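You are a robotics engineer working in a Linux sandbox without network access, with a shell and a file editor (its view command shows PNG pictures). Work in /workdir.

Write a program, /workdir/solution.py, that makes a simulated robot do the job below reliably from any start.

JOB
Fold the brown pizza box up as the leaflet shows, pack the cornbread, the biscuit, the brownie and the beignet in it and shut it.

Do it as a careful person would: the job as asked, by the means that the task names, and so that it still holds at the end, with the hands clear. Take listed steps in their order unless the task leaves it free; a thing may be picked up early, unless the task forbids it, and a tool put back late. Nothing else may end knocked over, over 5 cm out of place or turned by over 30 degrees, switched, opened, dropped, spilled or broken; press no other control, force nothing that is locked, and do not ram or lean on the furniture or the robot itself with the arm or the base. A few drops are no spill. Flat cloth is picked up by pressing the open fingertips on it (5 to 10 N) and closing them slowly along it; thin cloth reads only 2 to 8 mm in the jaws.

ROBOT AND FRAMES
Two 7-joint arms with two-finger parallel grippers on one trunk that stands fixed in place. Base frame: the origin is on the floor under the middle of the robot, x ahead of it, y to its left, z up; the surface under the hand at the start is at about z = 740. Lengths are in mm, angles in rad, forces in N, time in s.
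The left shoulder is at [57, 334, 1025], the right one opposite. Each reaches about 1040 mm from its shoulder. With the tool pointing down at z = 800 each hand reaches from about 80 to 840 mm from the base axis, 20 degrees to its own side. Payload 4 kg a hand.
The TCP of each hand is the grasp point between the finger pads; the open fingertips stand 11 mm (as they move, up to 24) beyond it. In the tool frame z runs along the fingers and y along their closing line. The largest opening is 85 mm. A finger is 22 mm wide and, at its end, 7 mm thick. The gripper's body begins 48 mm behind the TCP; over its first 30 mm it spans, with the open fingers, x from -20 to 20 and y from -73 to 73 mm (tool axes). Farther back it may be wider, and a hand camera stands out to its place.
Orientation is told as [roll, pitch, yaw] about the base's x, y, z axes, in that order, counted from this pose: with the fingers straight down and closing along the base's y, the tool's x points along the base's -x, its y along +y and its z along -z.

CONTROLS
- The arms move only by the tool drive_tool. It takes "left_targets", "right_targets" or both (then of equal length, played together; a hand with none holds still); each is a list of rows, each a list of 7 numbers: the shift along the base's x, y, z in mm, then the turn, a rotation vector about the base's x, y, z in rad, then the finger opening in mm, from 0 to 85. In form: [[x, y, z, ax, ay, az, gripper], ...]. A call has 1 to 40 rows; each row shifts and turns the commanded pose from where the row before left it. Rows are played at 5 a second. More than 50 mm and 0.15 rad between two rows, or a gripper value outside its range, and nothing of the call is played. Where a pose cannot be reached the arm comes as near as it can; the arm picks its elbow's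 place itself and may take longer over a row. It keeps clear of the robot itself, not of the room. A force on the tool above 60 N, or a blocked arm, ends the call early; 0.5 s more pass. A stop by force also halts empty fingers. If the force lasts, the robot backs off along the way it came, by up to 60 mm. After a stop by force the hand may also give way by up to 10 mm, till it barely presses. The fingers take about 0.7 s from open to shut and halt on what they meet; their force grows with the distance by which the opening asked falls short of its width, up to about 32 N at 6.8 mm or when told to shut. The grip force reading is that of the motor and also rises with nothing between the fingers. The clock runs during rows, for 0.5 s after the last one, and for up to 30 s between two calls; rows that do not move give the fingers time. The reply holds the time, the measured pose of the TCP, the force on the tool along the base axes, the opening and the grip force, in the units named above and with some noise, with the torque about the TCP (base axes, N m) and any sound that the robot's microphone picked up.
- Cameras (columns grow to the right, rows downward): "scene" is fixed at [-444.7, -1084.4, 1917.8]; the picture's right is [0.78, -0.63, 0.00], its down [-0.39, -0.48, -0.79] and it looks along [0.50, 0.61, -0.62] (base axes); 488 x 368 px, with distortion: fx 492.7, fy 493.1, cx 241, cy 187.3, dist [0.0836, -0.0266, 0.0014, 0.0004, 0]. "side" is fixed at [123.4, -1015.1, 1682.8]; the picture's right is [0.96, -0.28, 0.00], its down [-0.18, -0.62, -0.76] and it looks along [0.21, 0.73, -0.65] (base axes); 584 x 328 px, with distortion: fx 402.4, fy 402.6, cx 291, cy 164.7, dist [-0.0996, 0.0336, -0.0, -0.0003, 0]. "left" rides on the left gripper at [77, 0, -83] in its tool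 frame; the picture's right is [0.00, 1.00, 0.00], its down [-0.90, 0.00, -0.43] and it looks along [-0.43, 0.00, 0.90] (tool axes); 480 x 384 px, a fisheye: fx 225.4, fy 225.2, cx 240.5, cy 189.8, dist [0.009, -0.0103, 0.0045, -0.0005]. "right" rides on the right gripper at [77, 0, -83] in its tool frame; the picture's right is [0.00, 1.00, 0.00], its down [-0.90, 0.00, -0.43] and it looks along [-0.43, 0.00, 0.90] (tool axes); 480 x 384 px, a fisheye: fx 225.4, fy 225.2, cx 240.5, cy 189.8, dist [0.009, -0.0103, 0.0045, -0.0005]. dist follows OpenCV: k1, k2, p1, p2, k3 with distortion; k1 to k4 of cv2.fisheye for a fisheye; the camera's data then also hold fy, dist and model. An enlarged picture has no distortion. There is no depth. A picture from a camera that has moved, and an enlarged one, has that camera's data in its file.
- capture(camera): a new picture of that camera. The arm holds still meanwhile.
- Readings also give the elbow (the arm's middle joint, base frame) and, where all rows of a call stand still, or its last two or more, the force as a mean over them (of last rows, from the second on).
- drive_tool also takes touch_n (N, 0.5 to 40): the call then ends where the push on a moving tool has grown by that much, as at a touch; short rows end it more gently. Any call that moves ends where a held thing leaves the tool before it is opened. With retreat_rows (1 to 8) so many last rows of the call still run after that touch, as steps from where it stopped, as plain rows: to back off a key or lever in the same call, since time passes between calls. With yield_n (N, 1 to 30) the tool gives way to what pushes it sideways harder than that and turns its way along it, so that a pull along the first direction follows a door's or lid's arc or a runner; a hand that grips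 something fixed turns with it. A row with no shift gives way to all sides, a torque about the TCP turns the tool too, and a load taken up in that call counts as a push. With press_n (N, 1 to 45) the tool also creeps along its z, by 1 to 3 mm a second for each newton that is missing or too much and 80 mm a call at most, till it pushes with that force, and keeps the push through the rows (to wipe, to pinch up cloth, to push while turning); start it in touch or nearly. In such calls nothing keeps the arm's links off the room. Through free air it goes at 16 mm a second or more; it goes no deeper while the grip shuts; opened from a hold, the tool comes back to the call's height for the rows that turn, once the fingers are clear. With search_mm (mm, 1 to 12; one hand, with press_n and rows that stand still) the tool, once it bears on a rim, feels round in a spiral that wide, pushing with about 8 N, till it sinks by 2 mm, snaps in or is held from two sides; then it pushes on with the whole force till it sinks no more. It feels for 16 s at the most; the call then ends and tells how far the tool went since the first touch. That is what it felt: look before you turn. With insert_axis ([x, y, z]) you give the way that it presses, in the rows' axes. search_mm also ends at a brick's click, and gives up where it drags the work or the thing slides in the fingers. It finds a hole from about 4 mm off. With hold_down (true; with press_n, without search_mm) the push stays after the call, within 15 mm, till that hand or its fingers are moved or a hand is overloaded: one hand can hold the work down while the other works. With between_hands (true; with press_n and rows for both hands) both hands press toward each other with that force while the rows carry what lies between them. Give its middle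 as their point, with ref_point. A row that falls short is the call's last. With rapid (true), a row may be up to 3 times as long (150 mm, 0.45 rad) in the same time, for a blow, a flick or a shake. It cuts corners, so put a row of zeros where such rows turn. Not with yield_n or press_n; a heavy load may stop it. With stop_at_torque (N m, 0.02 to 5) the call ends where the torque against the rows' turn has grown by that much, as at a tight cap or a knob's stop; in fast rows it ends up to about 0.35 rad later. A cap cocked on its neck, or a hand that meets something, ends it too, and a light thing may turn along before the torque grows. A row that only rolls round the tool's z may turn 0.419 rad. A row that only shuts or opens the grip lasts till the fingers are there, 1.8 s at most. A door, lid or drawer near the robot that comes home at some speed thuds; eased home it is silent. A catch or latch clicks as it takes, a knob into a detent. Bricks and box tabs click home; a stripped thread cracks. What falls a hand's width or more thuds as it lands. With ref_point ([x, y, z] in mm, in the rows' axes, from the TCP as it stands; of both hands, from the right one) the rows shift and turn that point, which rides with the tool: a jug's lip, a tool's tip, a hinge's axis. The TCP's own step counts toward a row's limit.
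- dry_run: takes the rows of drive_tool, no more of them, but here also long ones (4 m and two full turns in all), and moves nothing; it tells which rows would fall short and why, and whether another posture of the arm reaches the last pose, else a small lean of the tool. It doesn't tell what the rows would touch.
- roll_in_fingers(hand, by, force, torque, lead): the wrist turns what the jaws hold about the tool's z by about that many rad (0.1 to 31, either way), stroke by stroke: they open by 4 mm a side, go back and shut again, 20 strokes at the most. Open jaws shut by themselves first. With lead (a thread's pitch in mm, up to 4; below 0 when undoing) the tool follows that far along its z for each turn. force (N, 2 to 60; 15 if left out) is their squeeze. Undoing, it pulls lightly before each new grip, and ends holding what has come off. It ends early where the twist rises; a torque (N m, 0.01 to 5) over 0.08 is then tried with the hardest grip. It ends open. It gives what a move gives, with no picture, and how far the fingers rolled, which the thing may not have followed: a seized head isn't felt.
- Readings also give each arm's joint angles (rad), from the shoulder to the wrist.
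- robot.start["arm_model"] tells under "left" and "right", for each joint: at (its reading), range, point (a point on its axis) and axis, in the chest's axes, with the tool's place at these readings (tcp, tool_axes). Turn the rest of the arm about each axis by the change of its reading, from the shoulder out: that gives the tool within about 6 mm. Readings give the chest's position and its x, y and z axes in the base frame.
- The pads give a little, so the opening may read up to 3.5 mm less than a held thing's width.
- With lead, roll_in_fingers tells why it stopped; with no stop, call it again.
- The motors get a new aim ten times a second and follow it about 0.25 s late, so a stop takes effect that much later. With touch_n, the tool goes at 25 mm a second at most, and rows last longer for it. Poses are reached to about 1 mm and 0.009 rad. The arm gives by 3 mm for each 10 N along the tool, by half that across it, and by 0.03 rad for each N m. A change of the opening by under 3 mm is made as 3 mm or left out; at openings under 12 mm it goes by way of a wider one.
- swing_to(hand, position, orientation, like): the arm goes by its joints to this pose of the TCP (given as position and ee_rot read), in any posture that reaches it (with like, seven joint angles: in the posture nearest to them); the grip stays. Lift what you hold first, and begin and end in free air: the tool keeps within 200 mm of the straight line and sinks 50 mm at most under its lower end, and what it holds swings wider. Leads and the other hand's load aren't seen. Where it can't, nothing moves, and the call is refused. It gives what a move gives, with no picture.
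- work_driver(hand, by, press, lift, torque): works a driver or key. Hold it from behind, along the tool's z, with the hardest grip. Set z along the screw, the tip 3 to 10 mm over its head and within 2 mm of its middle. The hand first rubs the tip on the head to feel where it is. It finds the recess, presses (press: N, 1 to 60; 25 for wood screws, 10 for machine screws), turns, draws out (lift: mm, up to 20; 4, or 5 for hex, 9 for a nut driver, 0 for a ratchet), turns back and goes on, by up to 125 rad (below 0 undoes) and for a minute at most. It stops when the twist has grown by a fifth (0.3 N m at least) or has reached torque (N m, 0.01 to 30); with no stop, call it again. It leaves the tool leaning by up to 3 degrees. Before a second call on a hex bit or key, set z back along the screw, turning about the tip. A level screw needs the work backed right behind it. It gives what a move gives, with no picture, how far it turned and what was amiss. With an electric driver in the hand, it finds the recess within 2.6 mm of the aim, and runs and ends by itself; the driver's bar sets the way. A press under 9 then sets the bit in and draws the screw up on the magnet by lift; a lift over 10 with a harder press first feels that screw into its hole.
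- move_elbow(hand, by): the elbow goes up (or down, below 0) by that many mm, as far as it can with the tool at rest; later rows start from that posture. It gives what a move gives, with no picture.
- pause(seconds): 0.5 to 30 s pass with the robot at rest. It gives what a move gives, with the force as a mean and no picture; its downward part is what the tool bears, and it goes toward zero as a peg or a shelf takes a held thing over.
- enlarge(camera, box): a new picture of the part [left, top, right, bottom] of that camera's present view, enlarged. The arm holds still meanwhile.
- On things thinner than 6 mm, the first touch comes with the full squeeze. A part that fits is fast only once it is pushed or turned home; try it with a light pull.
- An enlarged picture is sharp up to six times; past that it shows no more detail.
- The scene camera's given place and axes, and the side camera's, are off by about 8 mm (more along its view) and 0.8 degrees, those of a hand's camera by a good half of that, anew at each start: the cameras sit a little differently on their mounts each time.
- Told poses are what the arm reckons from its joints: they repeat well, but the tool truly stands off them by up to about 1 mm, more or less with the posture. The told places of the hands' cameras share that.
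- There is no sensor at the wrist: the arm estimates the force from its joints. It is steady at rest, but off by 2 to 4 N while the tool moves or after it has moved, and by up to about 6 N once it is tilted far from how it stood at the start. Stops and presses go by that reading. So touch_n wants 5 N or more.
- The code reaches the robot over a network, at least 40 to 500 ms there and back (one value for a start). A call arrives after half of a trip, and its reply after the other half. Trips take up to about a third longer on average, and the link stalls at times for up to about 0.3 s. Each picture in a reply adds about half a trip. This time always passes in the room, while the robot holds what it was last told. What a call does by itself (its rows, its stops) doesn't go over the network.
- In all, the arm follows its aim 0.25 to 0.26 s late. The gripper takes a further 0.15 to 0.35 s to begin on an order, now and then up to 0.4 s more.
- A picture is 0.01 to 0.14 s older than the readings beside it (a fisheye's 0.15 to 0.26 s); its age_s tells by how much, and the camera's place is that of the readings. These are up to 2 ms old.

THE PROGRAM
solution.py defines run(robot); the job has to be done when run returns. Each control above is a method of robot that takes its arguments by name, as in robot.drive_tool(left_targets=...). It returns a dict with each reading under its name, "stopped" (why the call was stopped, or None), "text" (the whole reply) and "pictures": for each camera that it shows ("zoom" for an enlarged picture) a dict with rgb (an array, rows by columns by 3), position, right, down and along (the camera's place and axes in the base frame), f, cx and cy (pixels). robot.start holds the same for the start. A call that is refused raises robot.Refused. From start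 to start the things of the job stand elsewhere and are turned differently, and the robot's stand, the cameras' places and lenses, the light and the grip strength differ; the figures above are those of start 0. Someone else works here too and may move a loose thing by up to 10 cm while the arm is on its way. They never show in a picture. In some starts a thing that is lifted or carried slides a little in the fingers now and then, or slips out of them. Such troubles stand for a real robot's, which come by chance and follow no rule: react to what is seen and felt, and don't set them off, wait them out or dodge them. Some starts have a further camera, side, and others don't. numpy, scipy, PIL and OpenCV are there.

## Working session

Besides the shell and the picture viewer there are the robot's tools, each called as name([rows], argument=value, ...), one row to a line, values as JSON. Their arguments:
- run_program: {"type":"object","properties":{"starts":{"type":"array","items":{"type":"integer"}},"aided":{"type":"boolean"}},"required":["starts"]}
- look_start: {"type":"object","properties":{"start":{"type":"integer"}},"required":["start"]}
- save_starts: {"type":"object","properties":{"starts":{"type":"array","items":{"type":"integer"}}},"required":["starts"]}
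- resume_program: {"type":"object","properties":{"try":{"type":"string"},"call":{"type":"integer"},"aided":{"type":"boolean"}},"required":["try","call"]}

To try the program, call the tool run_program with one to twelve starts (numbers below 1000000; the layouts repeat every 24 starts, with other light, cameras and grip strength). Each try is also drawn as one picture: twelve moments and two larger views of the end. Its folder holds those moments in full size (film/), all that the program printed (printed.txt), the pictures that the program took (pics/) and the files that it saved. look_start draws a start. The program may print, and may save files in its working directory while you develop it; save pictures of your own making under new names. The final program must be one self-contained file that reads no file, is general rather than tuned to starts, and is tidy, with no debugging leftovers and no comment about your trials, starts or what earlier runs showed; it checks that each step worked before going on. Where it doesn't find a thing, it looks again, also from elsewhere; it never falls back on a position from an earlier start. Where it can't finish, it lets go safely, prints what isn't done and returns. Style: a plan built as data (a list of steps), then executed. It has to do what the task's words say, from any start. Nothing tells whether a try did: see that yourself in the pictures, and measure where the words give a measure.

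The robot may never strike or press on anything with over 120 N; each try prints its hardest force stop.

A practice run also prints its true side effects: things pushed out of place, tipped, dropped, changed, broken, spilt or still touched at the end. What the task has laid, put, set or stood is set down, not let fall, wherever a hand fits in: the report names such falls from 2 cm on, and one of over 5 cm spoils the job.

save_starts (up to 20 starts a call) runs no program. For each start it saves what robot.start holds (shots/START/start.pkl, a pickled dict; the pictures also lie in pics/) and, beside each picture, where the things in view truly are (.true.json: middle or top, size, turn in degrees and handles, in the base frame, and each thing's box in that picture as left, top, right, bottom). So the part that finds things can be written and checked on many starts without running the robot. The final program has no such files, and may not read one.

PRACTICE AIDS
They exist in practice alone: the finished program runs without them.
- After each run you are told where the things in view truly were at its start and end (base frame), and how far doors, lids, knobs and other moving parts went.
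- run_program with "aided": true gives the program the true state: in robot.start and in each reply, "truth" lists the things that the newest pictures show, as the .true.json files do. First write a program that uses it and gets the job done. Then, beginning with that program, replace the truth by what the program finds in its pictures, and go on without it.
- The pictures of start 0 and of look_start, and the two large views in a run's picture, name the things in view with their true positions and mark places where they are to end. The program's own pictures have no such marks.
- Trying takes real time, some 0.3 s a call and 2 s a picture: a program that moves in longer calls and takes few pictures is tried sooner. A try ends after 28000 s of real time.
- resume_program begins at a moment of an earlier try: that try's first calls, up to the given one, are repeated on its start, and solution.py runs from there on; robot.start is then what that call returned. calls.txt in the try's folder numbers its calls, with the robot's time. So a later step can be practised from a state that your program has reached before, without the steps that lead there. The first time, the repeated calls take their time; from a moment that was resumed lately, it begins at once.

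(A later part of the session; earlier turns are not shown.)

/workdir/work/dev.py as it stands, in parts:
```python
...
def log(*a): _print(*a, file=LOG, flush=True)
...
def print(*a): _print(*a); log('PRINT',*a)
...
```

```bash
cd /workdir/work; cat > lifts.py <<'EOF'
import sys,re,glob
rows=[]
for run in sys.argv[1:]:
  for f in sorted(glob.glob(f'/workdir/runs/{run}*/log.txt')):
    L=open(f).read().split('\n')
    for i,l in enumerate(L):
        if l.startswith('====='): step=l.split()[1]
        m=re.match(r' t\d+  (crease|lift):\d+ (\w)\[(\S+)\] F\[(\S+)\] \S+ e\[(\S+)\] \w\[\S+\] F\[(\S+)\]',l)
        if m and '|' in l:
            n=L[i+1]; F=re.search(r'F\[(\S+)\]',n).group(1); a=re.search(r'(?:nwg|fwg|flap|NW|FW)(\d+)',n)
            rows.append((step,f.split('/')[-2].replace('start',''),m.group(3),'F',m.group(4),'e',m.group(5),'hold',m.group(6).split(',')[2],'->',F,a and a.group(1)))
for r in sorted(rows):
    if r[0] in '26' or r[-1] is None or int(r[-1])<40: print(*r)
EOF
python3 lifts.py 030 035; sed -n '158,167p' ../runs/035_start1022/log.txt | cut -c1-200
```

```text
2 030_48 -146,8,-1 F -16,1,11 e -11,-2,4 hold 32 -> -13,-2,6 49
2 030_49 -146,8,-1 F -11,2,7 e -11,-2,4 hold 30 -> -9,-2,4 51
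2 030_50 -146,9,-0 F -13,1,7 e -10,-1,4 hold 32 -> -11,2,6 49
2 030_51 -146,8,-1 F -15,1,10 e -11,-2,4 hold 34 -> -11,-0,7 50
2 030_52 -146,8,0 F -11,4,7 e -10,-2,5 hold 37 -> -2,1,-2 None
2 030_54 -146,9,-0 F -10,3,8 e -11,-1,4 hold 34 -> -7,1,4 50
2 030_55 -146,9,-0 F -14,2,9 e -11,-1,4 hold 33 -> -10,1,6 51
2 035_1022 -146,8,-0 F -13,2,11 e -11,-2,4 hold 32 -> -11,2,6 50
2 035_49 -147,8,-1 F -11,3,7 e -11,-2,4 hold 31 -> -8,0,4 50
2 035_53 -145,8,0 F -14,1,10 e -10,-2,5 hold 32 -> -13,1,5 47
2 035_58 -147,8,-1 F -13,2,8 e -11,-2,4 hold 33 -> -14,2,4 50
2 035_59 -138,7,1 F -8,1,8 e -2,-3,6 hold 31 -> -2,3,-2 None
2 035_59 -145,9,-0 F -16,6,9 e -12,-1,3 hold 30 -> -12,6,5 50
2 035_60 -147,9,-0 F -15,2,9 e -12,-1,4 hold 34 -> -12,2,7 49
2 035_61 -145,8,-1 F -12,2,9 e -10,-2,4 hold 32 -> -10,-0,6 49
2 035_63 -147,7,1 F -13,2,8 e -13,-2,5 hold 36 -> -9,2,5 52
6 030_48 -134,-232,1 F -13,2,10 e -12,-2,4 hold 28 -> -11,2,5 46
6 030_49 -134,-231,3 F -13,1,6 e -11,-1,5 hold 30 -> -10,3,3 49
6 030_50 -133,-232,1 F -11,-0,5 e -11,-2,5 hold 33 -> -10,-1,3 47
6 030_51 -134,-232,1 F -14,5,9 e -11,-2,4 hold 32 -> -10,1,6 48
6 030_52 -132,-232,2 F -15,5,6 e -14,-2,5 hold 31 -> -11,3,6 49
6 030_54 -133,-231,1 F -11,3,7 e -11,-1,4 hold 33 -> -9,1,4 48
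6 030_55 -134,-232,1 F -10,-1,6 e -12,-2,5 hold 31 -> -10,1,3 47
6 035_1022 -135,-232,4 F -15,2,10 e -14,-2,5 hold 33 -> -1,-1,1 6
6 035_49 -134,-232,3 F -11,2,6 e -11,-2,5 hold 32 -> -1,-1,-2 None
6 035_53 -133,-232,4 F -13,4,11 e -11,-2,6 hold 33 -> -1,1,0 None
6 035_58 -135,-232,3 F -15,6,8 e -12,-2,5 hold 31 -> -13,2,3 46
6 035_59 -133,-232,2 F -15,5,7 e -11,-2,4 hold 34 -> -11,3,3 47
6 035_61 -133,-231,3 F -12,5,10 e -11,-1,5 hold 36 -> -1,-0,1 None
6 035_63 -134,-232,5 F -11,4,10 e -14,-2,6 hold 35 -> -11,1,5 43
8 030_55 1,-371,-0 F -2,-19,8 e 1,-11,4 hold 36 -> 1,1,1 3
  -> True {'FR': 90, 'WT': 90, 'IW': 90, 'NW': 90, 'nbe': 83, 'nfe': 90, 'FW': 90, 'fbe': 83, 'ffe': 90}
===== 6 fold the near wing t353.6 real 636
 t356 tra hover:685 l[-1,30,110] F[1,0,1] w0/33 r[-0,-270,109] F[-1,1,0] w0/33 | 
LOOK 20 [ 432.8 -172.    -0. ] err [0.1 0.9 0. ] lE[211,66,1316] j1 1.1 j7 -2.2 rE[259,-318,1395] j1 0.1 j7 -0.8 
 t359 tra drag:712 l[0,30,17] F[-0,-1,1] w0/33 r[-1,-270,16] F[-2,1,0] w0/34 | 
 t360 pre drag:715 l[0,30,3] F[-2,1,7] w0/32 e[0,-0,3] r[0,-271,3] F[-4,1,10] w0/32 e[1,-0,4] | 
 t362 pre drag:715 l[0,30,3] F[-4,4,19] w0/32 e[1,-2,11] r[0,-271,3] F[-3,1,17] w0/31 e[1,-1,8] | 
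 t363 pre drag:715 r[0,-271,3] F[-4,1,22] w0/31 e[1,-1,9] | 
 t367 dra drag:716 l[-11,120,3] F[1,0,2] w0/31 e[6,-27,12] r[-8,-181,3] F[-0,0,2] w0/32 e[8,-26,10] | box(427,-97,741,0,0) !stopped in row 17 (right hand): the force on the tool passed its limit at 60
PRINT fold the near wing: stopped in row 17 (right hand): the force on the tool passed its limit at 60 N (the readings are from after the stop); the commanded pose is now the measured one
```

```bash
cd /workdir/runs; for r in 61 63; do grep -n -B9 -A5 "^PRINT pack" 035_start$r/log.txt | grep -v "recover\|watch" | sed -E 's/^[0-9]+[-:]//' | cut -c1-150; echo; done; grep -h "pack:.* w[45][0-9]/" 035*/log.txt 030*/log.txt | grep -oE "l\[[-0-9,]*\] F.* (corn|bisc|brow|beig)\([-0-9,.]*\)" | awk '{print $1,$3,$NF}' | grep -E ",8[0-9]\] " | awk '{split($3,a,/[(,]/); split($1,b,/[],]/); printf "%s:%d/%s ", a[1], a[4]-740-b[3], substr($2,5)}'
```

```text
 t562 tra pack:1074 l[-111,290,25] F[1,1,6] w65/2 | beig(420,140,764,0) bisc(338,119,765,0) brow(399,222,762,0) corn(329,184,763,0)
 t568 set grasp:1034 l[-112,290,22] F[-2,1,6] w50/3 | corn(326,183,763,0)
 t570 hol holds:1025 l[-112,290,22] F[-2,1,7] w50/3 | 
 t571 hol holds:1025 l[-112,290,22] F[-2,1,6] w50/3 | 
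 t572 hol holds:1025 l[-112,290,22] F[-2,1,6] w50/3 | bisc(338,118,765,0)
 t573 tra pack:1078 l[-114,291,48] F[-2,0,-0] w47/0 e[-1,-0,-34] | corn(326,183,764,0) !stopped in row 3 (left hand): the held thing left the tool; th
 t574 hol holds:1025 l[-114,291,48] F[-2,-1,-0] w46/0 | 
 t575 hol holds:1025 l[-114,291,48] F[-1,-0,-1] w46/0 | 
 t576 hol holds:1025 l[-114,291,48] F[-1,-0,-1] w46/0 | 
PRINT pack the cornbread: stopped in row 3 (left hand): the held thing left the tool; the commanded pose is now the measured one
 t578 set let_go:203 l[-114,291,52] F[-1,-0,-1] w66/0 | 
LOOK 40 [424.6 -91.5  -1.2] err [ 0.8  1.9 -0.1] lE[211,145,1371] j1 0.9 j7 -2.2 rE[121,-448,1424] j1 -1.0 j7 0.3 

 t588 tra pack:1074 l[-99,251,26] F[2,-0,9] w60/3 e[2,-1,3] | brow(296,70,759,0)
 t590 set grasp:1034 l[-99,251,23] F[3,-0,10] w45/5 | brow(281,75,759,0)
 t591 hol holds:1025 l[-99,251,23] F[3,-0,10] w45/5 | 
 t592 hol holds:1025 l[-99,251,23] F[3,-0,10] w45/5 | 
 t593 hol holds:1025 l[-100,251,23] F[3,-0,10] w45/4 | 
 t594 tra pack:1078 l[-103,252,53] F[2,-0,1] w40/0 e[-1,0,-28] | brow(280,76,761,0) !stopped in row 3 (left hand): the held thing left the tool; the c
 t595 hol holds:1025 l[-103,253,53] F[2,-1,0] w41/0 | 
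 t597 hol holds:1025 l[-103,253,53] F[2,-1,1] w41/0 | 
 t598 hol holds:1025 l[-103,253,53] F[2,-1,0] w41/0 | 
PRINT pack the brownie: stopped in row 3 (left hand): the held thing left the tool; the commanded pose is now the measured one
 t600 set let_go:203 l[-103,252,57] F[2,-1,1] w63/0 | 
LOOK 47 [ 368.7 -199.2   -0.2] err [ 0.4  0.7 -0.2] lE[169,70,1337] j1 1.2 j7 -2.4 rE[124,-439,1426] j1 -1.0 j7 0.7 

corn:4/1 corn:5/1 bisc:6/2 bisc:5/2 brow:2/2 brow:2/1 beig:4/2 beig:5/2 corn:3/2 corn:3/2 bisc:5/3 bisc:6/3 brow:3/1 brow:2/1 beig:5/7 beig:4/7 corn:3/3 corn:4/2 bisc:6/4 bisc:6/4 brow:2/1 brow:2/1 beig:5/6 beig:5/6 corn:4/2 corn:4/2 bisc:6/2 bisc:5/2 brow:2/1 brow:2/1 beig:5/4 beig:5/4 corn:3/3 corn:4/3 bisc:6/2 bisc:6/3 brow:1/1 brow:1/2 beig:4/4 beig:4/5 corn:4/2 corn:4/3 bisc:5/4 bisc:5/3 brow:1/2 brow:1/2 beig:5/5 beig:5/4 corn:0/3 corn:0/3 bisc:2/2 bisc:2/2 brow:-2/1 brow:-1/1 beig:2/4 beig:1/6 corn:0/2 corn:1/2 bisc:2/2 bisc:3/1 brow:-2/1 brow:-2/1 beig:1/3 beig:1/4 corn:-6/4 corn:-6/3 bisc:1/0 bisc:2/1 brow:-2/2 brow:-2/2 beig:1/3 beig:1/2 corn:0/2 corn:0/2 bisc:3/2 bisc:-67/0 bisc:2/2 bisc:2/3 brow:-5/2 brow:-1/1 brow:-2/1 beig:1/3 beig:1/3 corn:0/2 corn:0/2 bisc:2/2 bisc:2/3 brow:-2/1 brow:-2/1 beig:1/2 beig:1/2 corn:-1/4 corn:0/3 bisc:1/3 bisc:1/3 brow:0/1 brow:-1/1 beig:0/2 beig:1/2 
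```

```bash
cd /workdir/work; ls; wc -l s_*.py; cat mk.sh
```

```text
b.sh
back.py
cam.py
cr.py
dev.py
e1.py
e10.py
e11.py
e12.py
e13.py
e14.py
e15.py
e16.py
e17.py
e2.py
e3.py
e4.py
e5.py
e6.py
e7.py
e8.py
e9.py
front.py
gm.py
leaf1.png
leaf2.png
leaf3.png
lib.py
lifts.py
m.png
m2.png
m_left0.png
m_left1.png
m_right0.png
m_right1.png
m_scene0.png
m_scene1.png
mk.sh
mont.py
mv.py
ortho.png
ov.py
p.sh
res.py
s_base.py
s_model.py
s_plan.py
s_skills.py
s_vision.py
smoke.py
st.py
st2.py
summ.py
tab.py
tab2.py
tab3.py
v1.py
v2.py
v3.py
v4.py
v5.py
v6.py
vd.py
vl.py
x1.py
x2.py
  230 s_base.py
   93 s_model.py
  124 s_plan.py
  435 s_skills.py
  340 s_vision.py
 1222 total
#!/bin/bash
# usage: mk.sh final | mk.sh "dict(truth=1)" [extra.py]
cd /workdir/work
P="s_base.py s_model.py $(ls s_vision.py 2>/dev/null) s_skills.py s_plan.py"
if [ "$1" = final ]; then cat $P > ../solution.py; else (cat $P; echo "CFG=$1"; cat dev.py $2) > ../solution.py; fi
python3 -m py_compile ../solution.py && rm -rf ../__pycache__
```

```bash
cd /workdir/work; cat s_base.py s_model.py
```

```text
"""Fold a pizza box from its flat blank, pack four pastries in it and shut the lid.

Lengths are in mm and angles in degrees. The box frame has its origin on the table under
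the middle of the box's floor: u runs across the box, away from the robot, v runs along it
toward the front wall, and z is up.
"""
from collections import namedtuple

import cv2
import numpy as np
from scipy.spatial.transform import Rotation

TABLE = 740.0
X, Y, Z = np.eye(3)
HANDS = ("left", "right")
OTHER = {"left": "right", "right": "left"}
SIDE = {"left": 1, "right": -1}
WORK_YAW = {"left": 270, "right": 90}  # closing along u, cameras facing away from each other
SHOULDER = {"left": np.array([60, 330, 1025.0]), "right": np.array([60, -330, 1025.0])}
WRIST_TO_TIP = 334
REACH = (290, 695)  # of the wrist from the shoulder
MOST_GIVE = 27  # an arm held back further than this counts as blocked
FINGERS_DOWN = np.diag([-1.0, 1.0, -1.0])

Pose = namedtuple("Pose", "position axes opening")


class Trouble(Exception):
    """A step cannot go on as planned."""


# ---------------------------------------------------------------- geometry

def sin(angle):
    return np.sin(np.radians(angle))


def cos(angle):
    return np.cos(np.radians(angle))


def wrap(angle, period=360):
    return (angle + period / 2) % period - period / 2


def turn(axis, angle):
    return Rotation.from_rotvec(np.radians(angle) * np.asarray(axis, float)).as_matrix()


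def tool(yaw, lean_u=0, lean_v=0):
    """Tool axes: fingers down, turned by yaw, the wrist leaning toward +u and +v."""
    return turn(Y, lean_u) @ turn(X, -lean_v) @ turn(Z, yaw) @ FINGERS_DOWN


def tip_length(opening):
    """How far the fingertips stand beyond the TCP."""
    return np.sqrt(57.1 ** 2 - (opening / 2 - 4.9) ** 2) - 32.5


class Frame:
    """A place and a heading on the table."""

    def __init__(self, x=0.0, y=0.0, yaw=0.0):
        self.place = np.array([x, y, yaw], float)

    @property
    def axes(self):
        return turn(Z, self.place[2])

    @property
    def origin(self):
        return np.array([self.place[0], self.place[1], TABLE])

    def world(self, points):
        return self.origin + np.asarray(points, float) @ self.axes.T

    def local(self, points):
        return (np.asarray(points, float) - self.origin) @ self.axes

    def tip(self, point, axes, opening=0, offset=(0, 0, 0)):
        """The pose that puts the middle of the fingertips, plus a tool offset, at a point."""
        axes = self.axes @ axes
        lever = np.array([0, 0, tip_length(opening)]) + offset
        return Pose(self.world(point) - axes @ lever, axes, opening)

    def to_wrist(self, hand, point, axes):
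        return self.world(np.asarray(point, float) - axes[:, 2] * WRIST_TO_TIP) - SHOULDER[hand]

    def beyond_reach(self, hand, point, axes):
        span = np.linalg.norm(self.to_wrist(hand, point, axes))
        return max(span - REACH[1], REACH[0] - span, 0)

    def reachable(self, hand, points, axes):
        """These tool axes, leaned no more than the arm needs to reach all the points."""
        for _ in range(40):
            spans = sorted((self.to_wrist(hand, p, axes) for p in points), key=np.linalg.norm)
            if np.linalg.norm(spans[-1]) > REACH[1]:
                toward = -spans[-1]
            elif np.linalg.norm(spans[0]) < REACH[0]:
                toward = spans[0]
            else:
                break
            axis = np.cross(Z, toward @ self.axes)
            axes = turn(axis / np.linalg.norm(axis), 1) @ axes
        return axes


# ---------------------------------------------------------------- arms

class Arms:
    """Drives both hands through absolute poses and keeps the commanded ones."""

    def __init__(self, robot):
        self.robot = robot
        self.reply = robot.start
        self.clicks = 0
        self.aim = {hand: self.measured(hand) for hand in HANDS}

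    def measured(self, hand):
        axes = Rotation.from_euler("xyz", self.reply[hand + "_ee_rot"]).as_matrix() @ FINGERS_DOWN
        opening = float(np.clip(self.reply[hand + "_gripper_width"], 0, 85))
        return Pose(np.array(self.reply[hand + "_position"], float), axes, opening)

    def force(self, hand):
        return np.array(self.reply[hand + "_ft_force"], float)

    def adopt(self, hand):
        """Count further moves from where the hand really is."""
        self.aim[hand] = self.measured(hand)._replace(opening=self.aim[hand].opening)

    def shifted(self, hand, shift):
        return self.aim[hand]._replace(position=self.aim[hand].position + shift)

    def raised(self, hand, height):
        """The hand's pose moved straight up until its fingertips are this high."""
        aim = self.aim[hand]
        tip = aim.position + aim.axes[:, 2] * tip_length(aim.opening)
        return self.shifted(hand, Z * max(TABLE + height - tip[2], 0))

    def follow(self, step=40, still=0, **paths):
        """Play a pose or a list of poses for each hand, at most `step` mm in a row."""
        paths = {hand: [path] if isinstance(path, Pose) else path for hand, path in paths.items()}
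        rows = {hand: [] for hand in paths}
        for poses in zip(*paths.values()):
            moves = [(pose.position - self.aim[hand].position,
                      Rotation.from_matrix(pose.axes @ self.aim[hand].axes.T).as_rotvec())
                     for hand, pose in zip(paths, poses)]
            count = max(int(max(np.linalg.norm(shift) / step, np.linalg.norm(spin) / 0.14)) + 1
                        for shift, spin in moves)
            for hand, pose, move in zip(paths, poses, moves):
                rows[hand] += [[*(np.concatenate(move) / count).tolist(), float(pose.opening)]] * count
                self.aim[hand] = pose
        for hand in paths:
            rows[hand] += [[0, 0, 0, 0, 0, 0, float(self.aim[hand].opening)]] * still
        for first in range(0, len(rows[hand]), 40):
            self.note(self.robot.drive_tool(
                **{hand + "_targets": rows[hand][first:first + 40] for hand in paths}))
            if self.reply["stopped"]:
                for hand in HANDS:
                    self.adopt(hand)
                raise Trouble(self.reply["stopped"])
        for hand in paths:
            if hand + " hand out of reach" in self.reply["text"]:
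                self.adopt(hand)

    def travel(self, step=40, **paths):
        """Move through free air and make sure of arriving."""
        goals = {hand: path if isinstance(path, Pose) else path[-1] for hand, path in paths.items()}
        for way in (paths, goals, goals):
            self.follow(step, 1, **way)
            for hand in goals:
                self.adopt(hand)
            if all(np.linalg.norm(self.aim[hand].position - goal.position) < 5 for hand, goal in goals.items()):
                return
        raise Trouble("a hand cannot reach its place")

    def press(self, forces, **others):
        """From 15 mm above a surface, push straight down on it with each hand's force."""
        idle = {hand: self.force(hand) for hand in forces}

        def lowered(hand, depth, relief=0):
            inward = (SHOULDER[hand] - self.aim[hand].position) * (1, 1, 0)
            span = np.linalg.norm(inward)
            sag = np.interp(span, [350, 800], [0, 0.3])  # a stretched arm gives outward as it gives upward
            return self.shifted(hand, depth * (sag * inward / span - Z) + relief)

        self.follow(4, **{hand: self.shifted(hand, -17 * Z) for hand in forces}, **others)
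        for _ in range(4):
            moves = {}
            for hand, force in forces.items():
                push = self.force(hand) - idle[hand]
                give = self.measured(hand).position[2] - self.aim[hand].position[2]
                depth = np.clip((force - push[2]) / np.clip(push[2] / max(give, 2), 1.1, 3), -10, min(MOST_GIVE - give, 12))
                if abs(push[2] - force) > 1.5 + 0.07 * force and abs(depth) > 0.5:
                    moves[hand] = lowered(hand, depth, push * (0.2, 0.2, 0))
            if moves:
                self.follow(4, **moves)

    def set_opening(self, hand, opening):
        self.follow(still=3, **{hand: self.aim[hand]._replace(opening=opening)})

    def let_go(self, hand, opening):
        self.set_opening(hand, opening)
        self.adopt(hand)

    def unwind(self, hand, yaw):
        """Turn a hand that points down to this yaw, the way round that frees its last joint."""
        aim = self.aim[hand]
        now = np.degrees(np.arctan2(-aim.axes[0, 1], aim.axes[1, 1]))
        joint = np.degrees(self.reply[hand + "_joint angles"][6])
        by = min(wrap(yaw - now) + np.array([-360, 0, 360]), key=lambda d: abs(joint - SIDE[hand] * d))
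        self.travel(**{hand: [Pose(aim.position, tool(now + by * k / 3), 0) for k in (1, 2, 3)]})

    def untwist(self, hand):
        """Swing an arm whose shoulder faces backward into the usual posture, high above the table."""
        if abs(self.reply[hand + "_joint angles"][0]) > 1.6:
            self.travel(**{hand: Frame().tip((370, 300 * SIDE[hand], 340), self.aim[hand].axes)})
            self.note(self.robot.swing_to(
                hand=hand, position=list(self.reply[hand + "_position"]),
                orientation=list(self.reply[hand + "_ee_rot"]), like=[0, 0.2, 0, 1.6, 0, 1.3, 0]))
            self.adopt(hand)

    def wait(self, seconds):
        self.note(self.robot.pause(seconds=seconds))

    def note(self, reply):
        self.reply = reply
        self.clicks += sum(line.count("click") for line in reply["text"].splitlines() if line.startswith("heard"))


# ---------------------------------------------------------------- the box

CARD = 3.0
# A panel hinges on its parent along a line through `hinge`, square to `outward`.
# All are given as they lie in the flat blank.
Panel = namedtuple("Panel", "parent hinge outward outline")


def mirrored(half):
    return half + [(-u, v) for u, v in reversed(half)]


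def blank():
    panels = {
        "floor": Panel(None, None, None, mirrored([(86.5, -91.5), (86.5, 91.5)])),
        "front wall": Panel("floor", (0, 91.5), (0, 1), mirrored([(85, 91.5), (85, 146.7)])),
        "wall top": Panel("front wall", (0, 146.7), (0, 1), mirrored([(85, 146.7), (85, 153.5)])),
        "inner wall": Panel("wall top", (0, 153.5), (0, 1), mirrored(
            [(84, 153.5), (81, 207), (63, 207), (62, 210), (32, 210), (31, 207)])),
        "back wall": Panel("floor", (0, -91.5), (0, -1), mirrored([(85, -146.5), (85, -91.5)])),
        "lid": Panel("back wall", (0, -146.5), (0, -1), mirrored([(82.4, -320), (82.4, -146.5)])),
        "flap": Panel("lid", (0, -320), (0, -1), mirrored([(65.8, -367.3), (78, -320)])),
    }
    wing = [(82.4, -150), (90.7, -152), (104, -164.3), (119, -184.4), (129.4, -205), (129.4, -295.4), (82.4, -314)]
    ear = [(88, 88.3), (140, 88.3), (140, 128), (129.7, 148.6), (88, 148.6)]
    for side, s in (("near", -1), ("far", 1)):
        panels[side + " wall"] = Panel("floor", (86.5 * s, 0), (s, 0), [
            (86.5 * s, -88.3), (141.8 * s, -88.3), (141.8 * s, 88.3), (86.5 * s, 88.3)])
        panels[side + " wing"] = Panel("lid", (82.4 * s, 0), (s, 0), [(u * s, v) for u, v in wing])
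        for end, e in (("back", -1), ("front", 1)):
            panels[f"{side} {end} ear"] = Panel(side + " wall", (0, 88.3 * e), (0, e),
                                                [(u * s, v * e) for u, v in ear])
    return panels


PANELS = blank()


class Box(Frame):
    """Where the box lies and how far each of its panels is folded."""

    def __init__(self, x=0.0, y=0.0, yaw=0.0):
        super().__init__(x, y, yaw)
        self.angles = {name: 0.0 for name, panel in PANELS.items() if panel.parent}

    @property
    def state(self):
        return np.array([*self.place, *self.angles.values()])

    @state.setter
    def state(self, state):
        self.place = np.array(state[:3])
        self.angles = dict(zip(self.angles, state[3:]))

    def bends(self):
        """For each panel, the turn and shift from the flat blank to the base frame."""
        bends = {"floor": (self.axes, self.origin)}
        for name, angle in self.angles.items():
            panel = PANELS[name]
            axes, shift = bends[panel.parent]
            bend = turn((panel.outward[1], -panel.outward[0], 0), angle)
            hinge = np.array([*panel.hinge, CARD / 2])
            bends[name] = (axes @ bend, shift + axes @ (hinge - bend @ hinge))
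        return bends


# ---------------------------------------------------------------- the food

BOARD = 10.0
# `corner` is a radius, `top` the top face's share of the width, `squeeze` how far the jaws
# shut beyond the width, and `spot` the place in the box.
Kind = namedtuple("Kind", "size corner top tone squeeze spot")
FOODS = {
    "cornbread": Kind((48, 48, 28), 2, 1, (0.37, 0.08, 0.02), 2, (36, -38)),
    "biscuit": Kind((53, 53, 31), 26.5, 0.88, (0.27, 0.03, 0.03), 3, (-36, -38)),
    "brownie": Kind((50, 46, 24), 2, 1, (0.25, -0.13, -0.05), 4, (36, 35)),
    "beignet": Kind((54, 54, 29), 15, 0.75, (0.08, 0.01, 0.06), 4, (-36, 35)),
}


class Food(Frame):
    """Where a pastry lies, and how high above the table it rests."""

    def __init__(self, name, x, y):
        super().__init__(x, y)
        self.kind, self.rest = FOODS[name], 0.0

    def distance(self, points):
        """How far points are from its outline, seen from above."""
        beyond = np.abs(self.local(points)[..., :2]) - np.array(self.kind.size[:2]) / 2 + self.kind.corner
        return np.linalg.norm(np.maximum(beyond, 0), axis=-1) + np.minimum(beyond.max(-1), 0) - self.kind.corner
```

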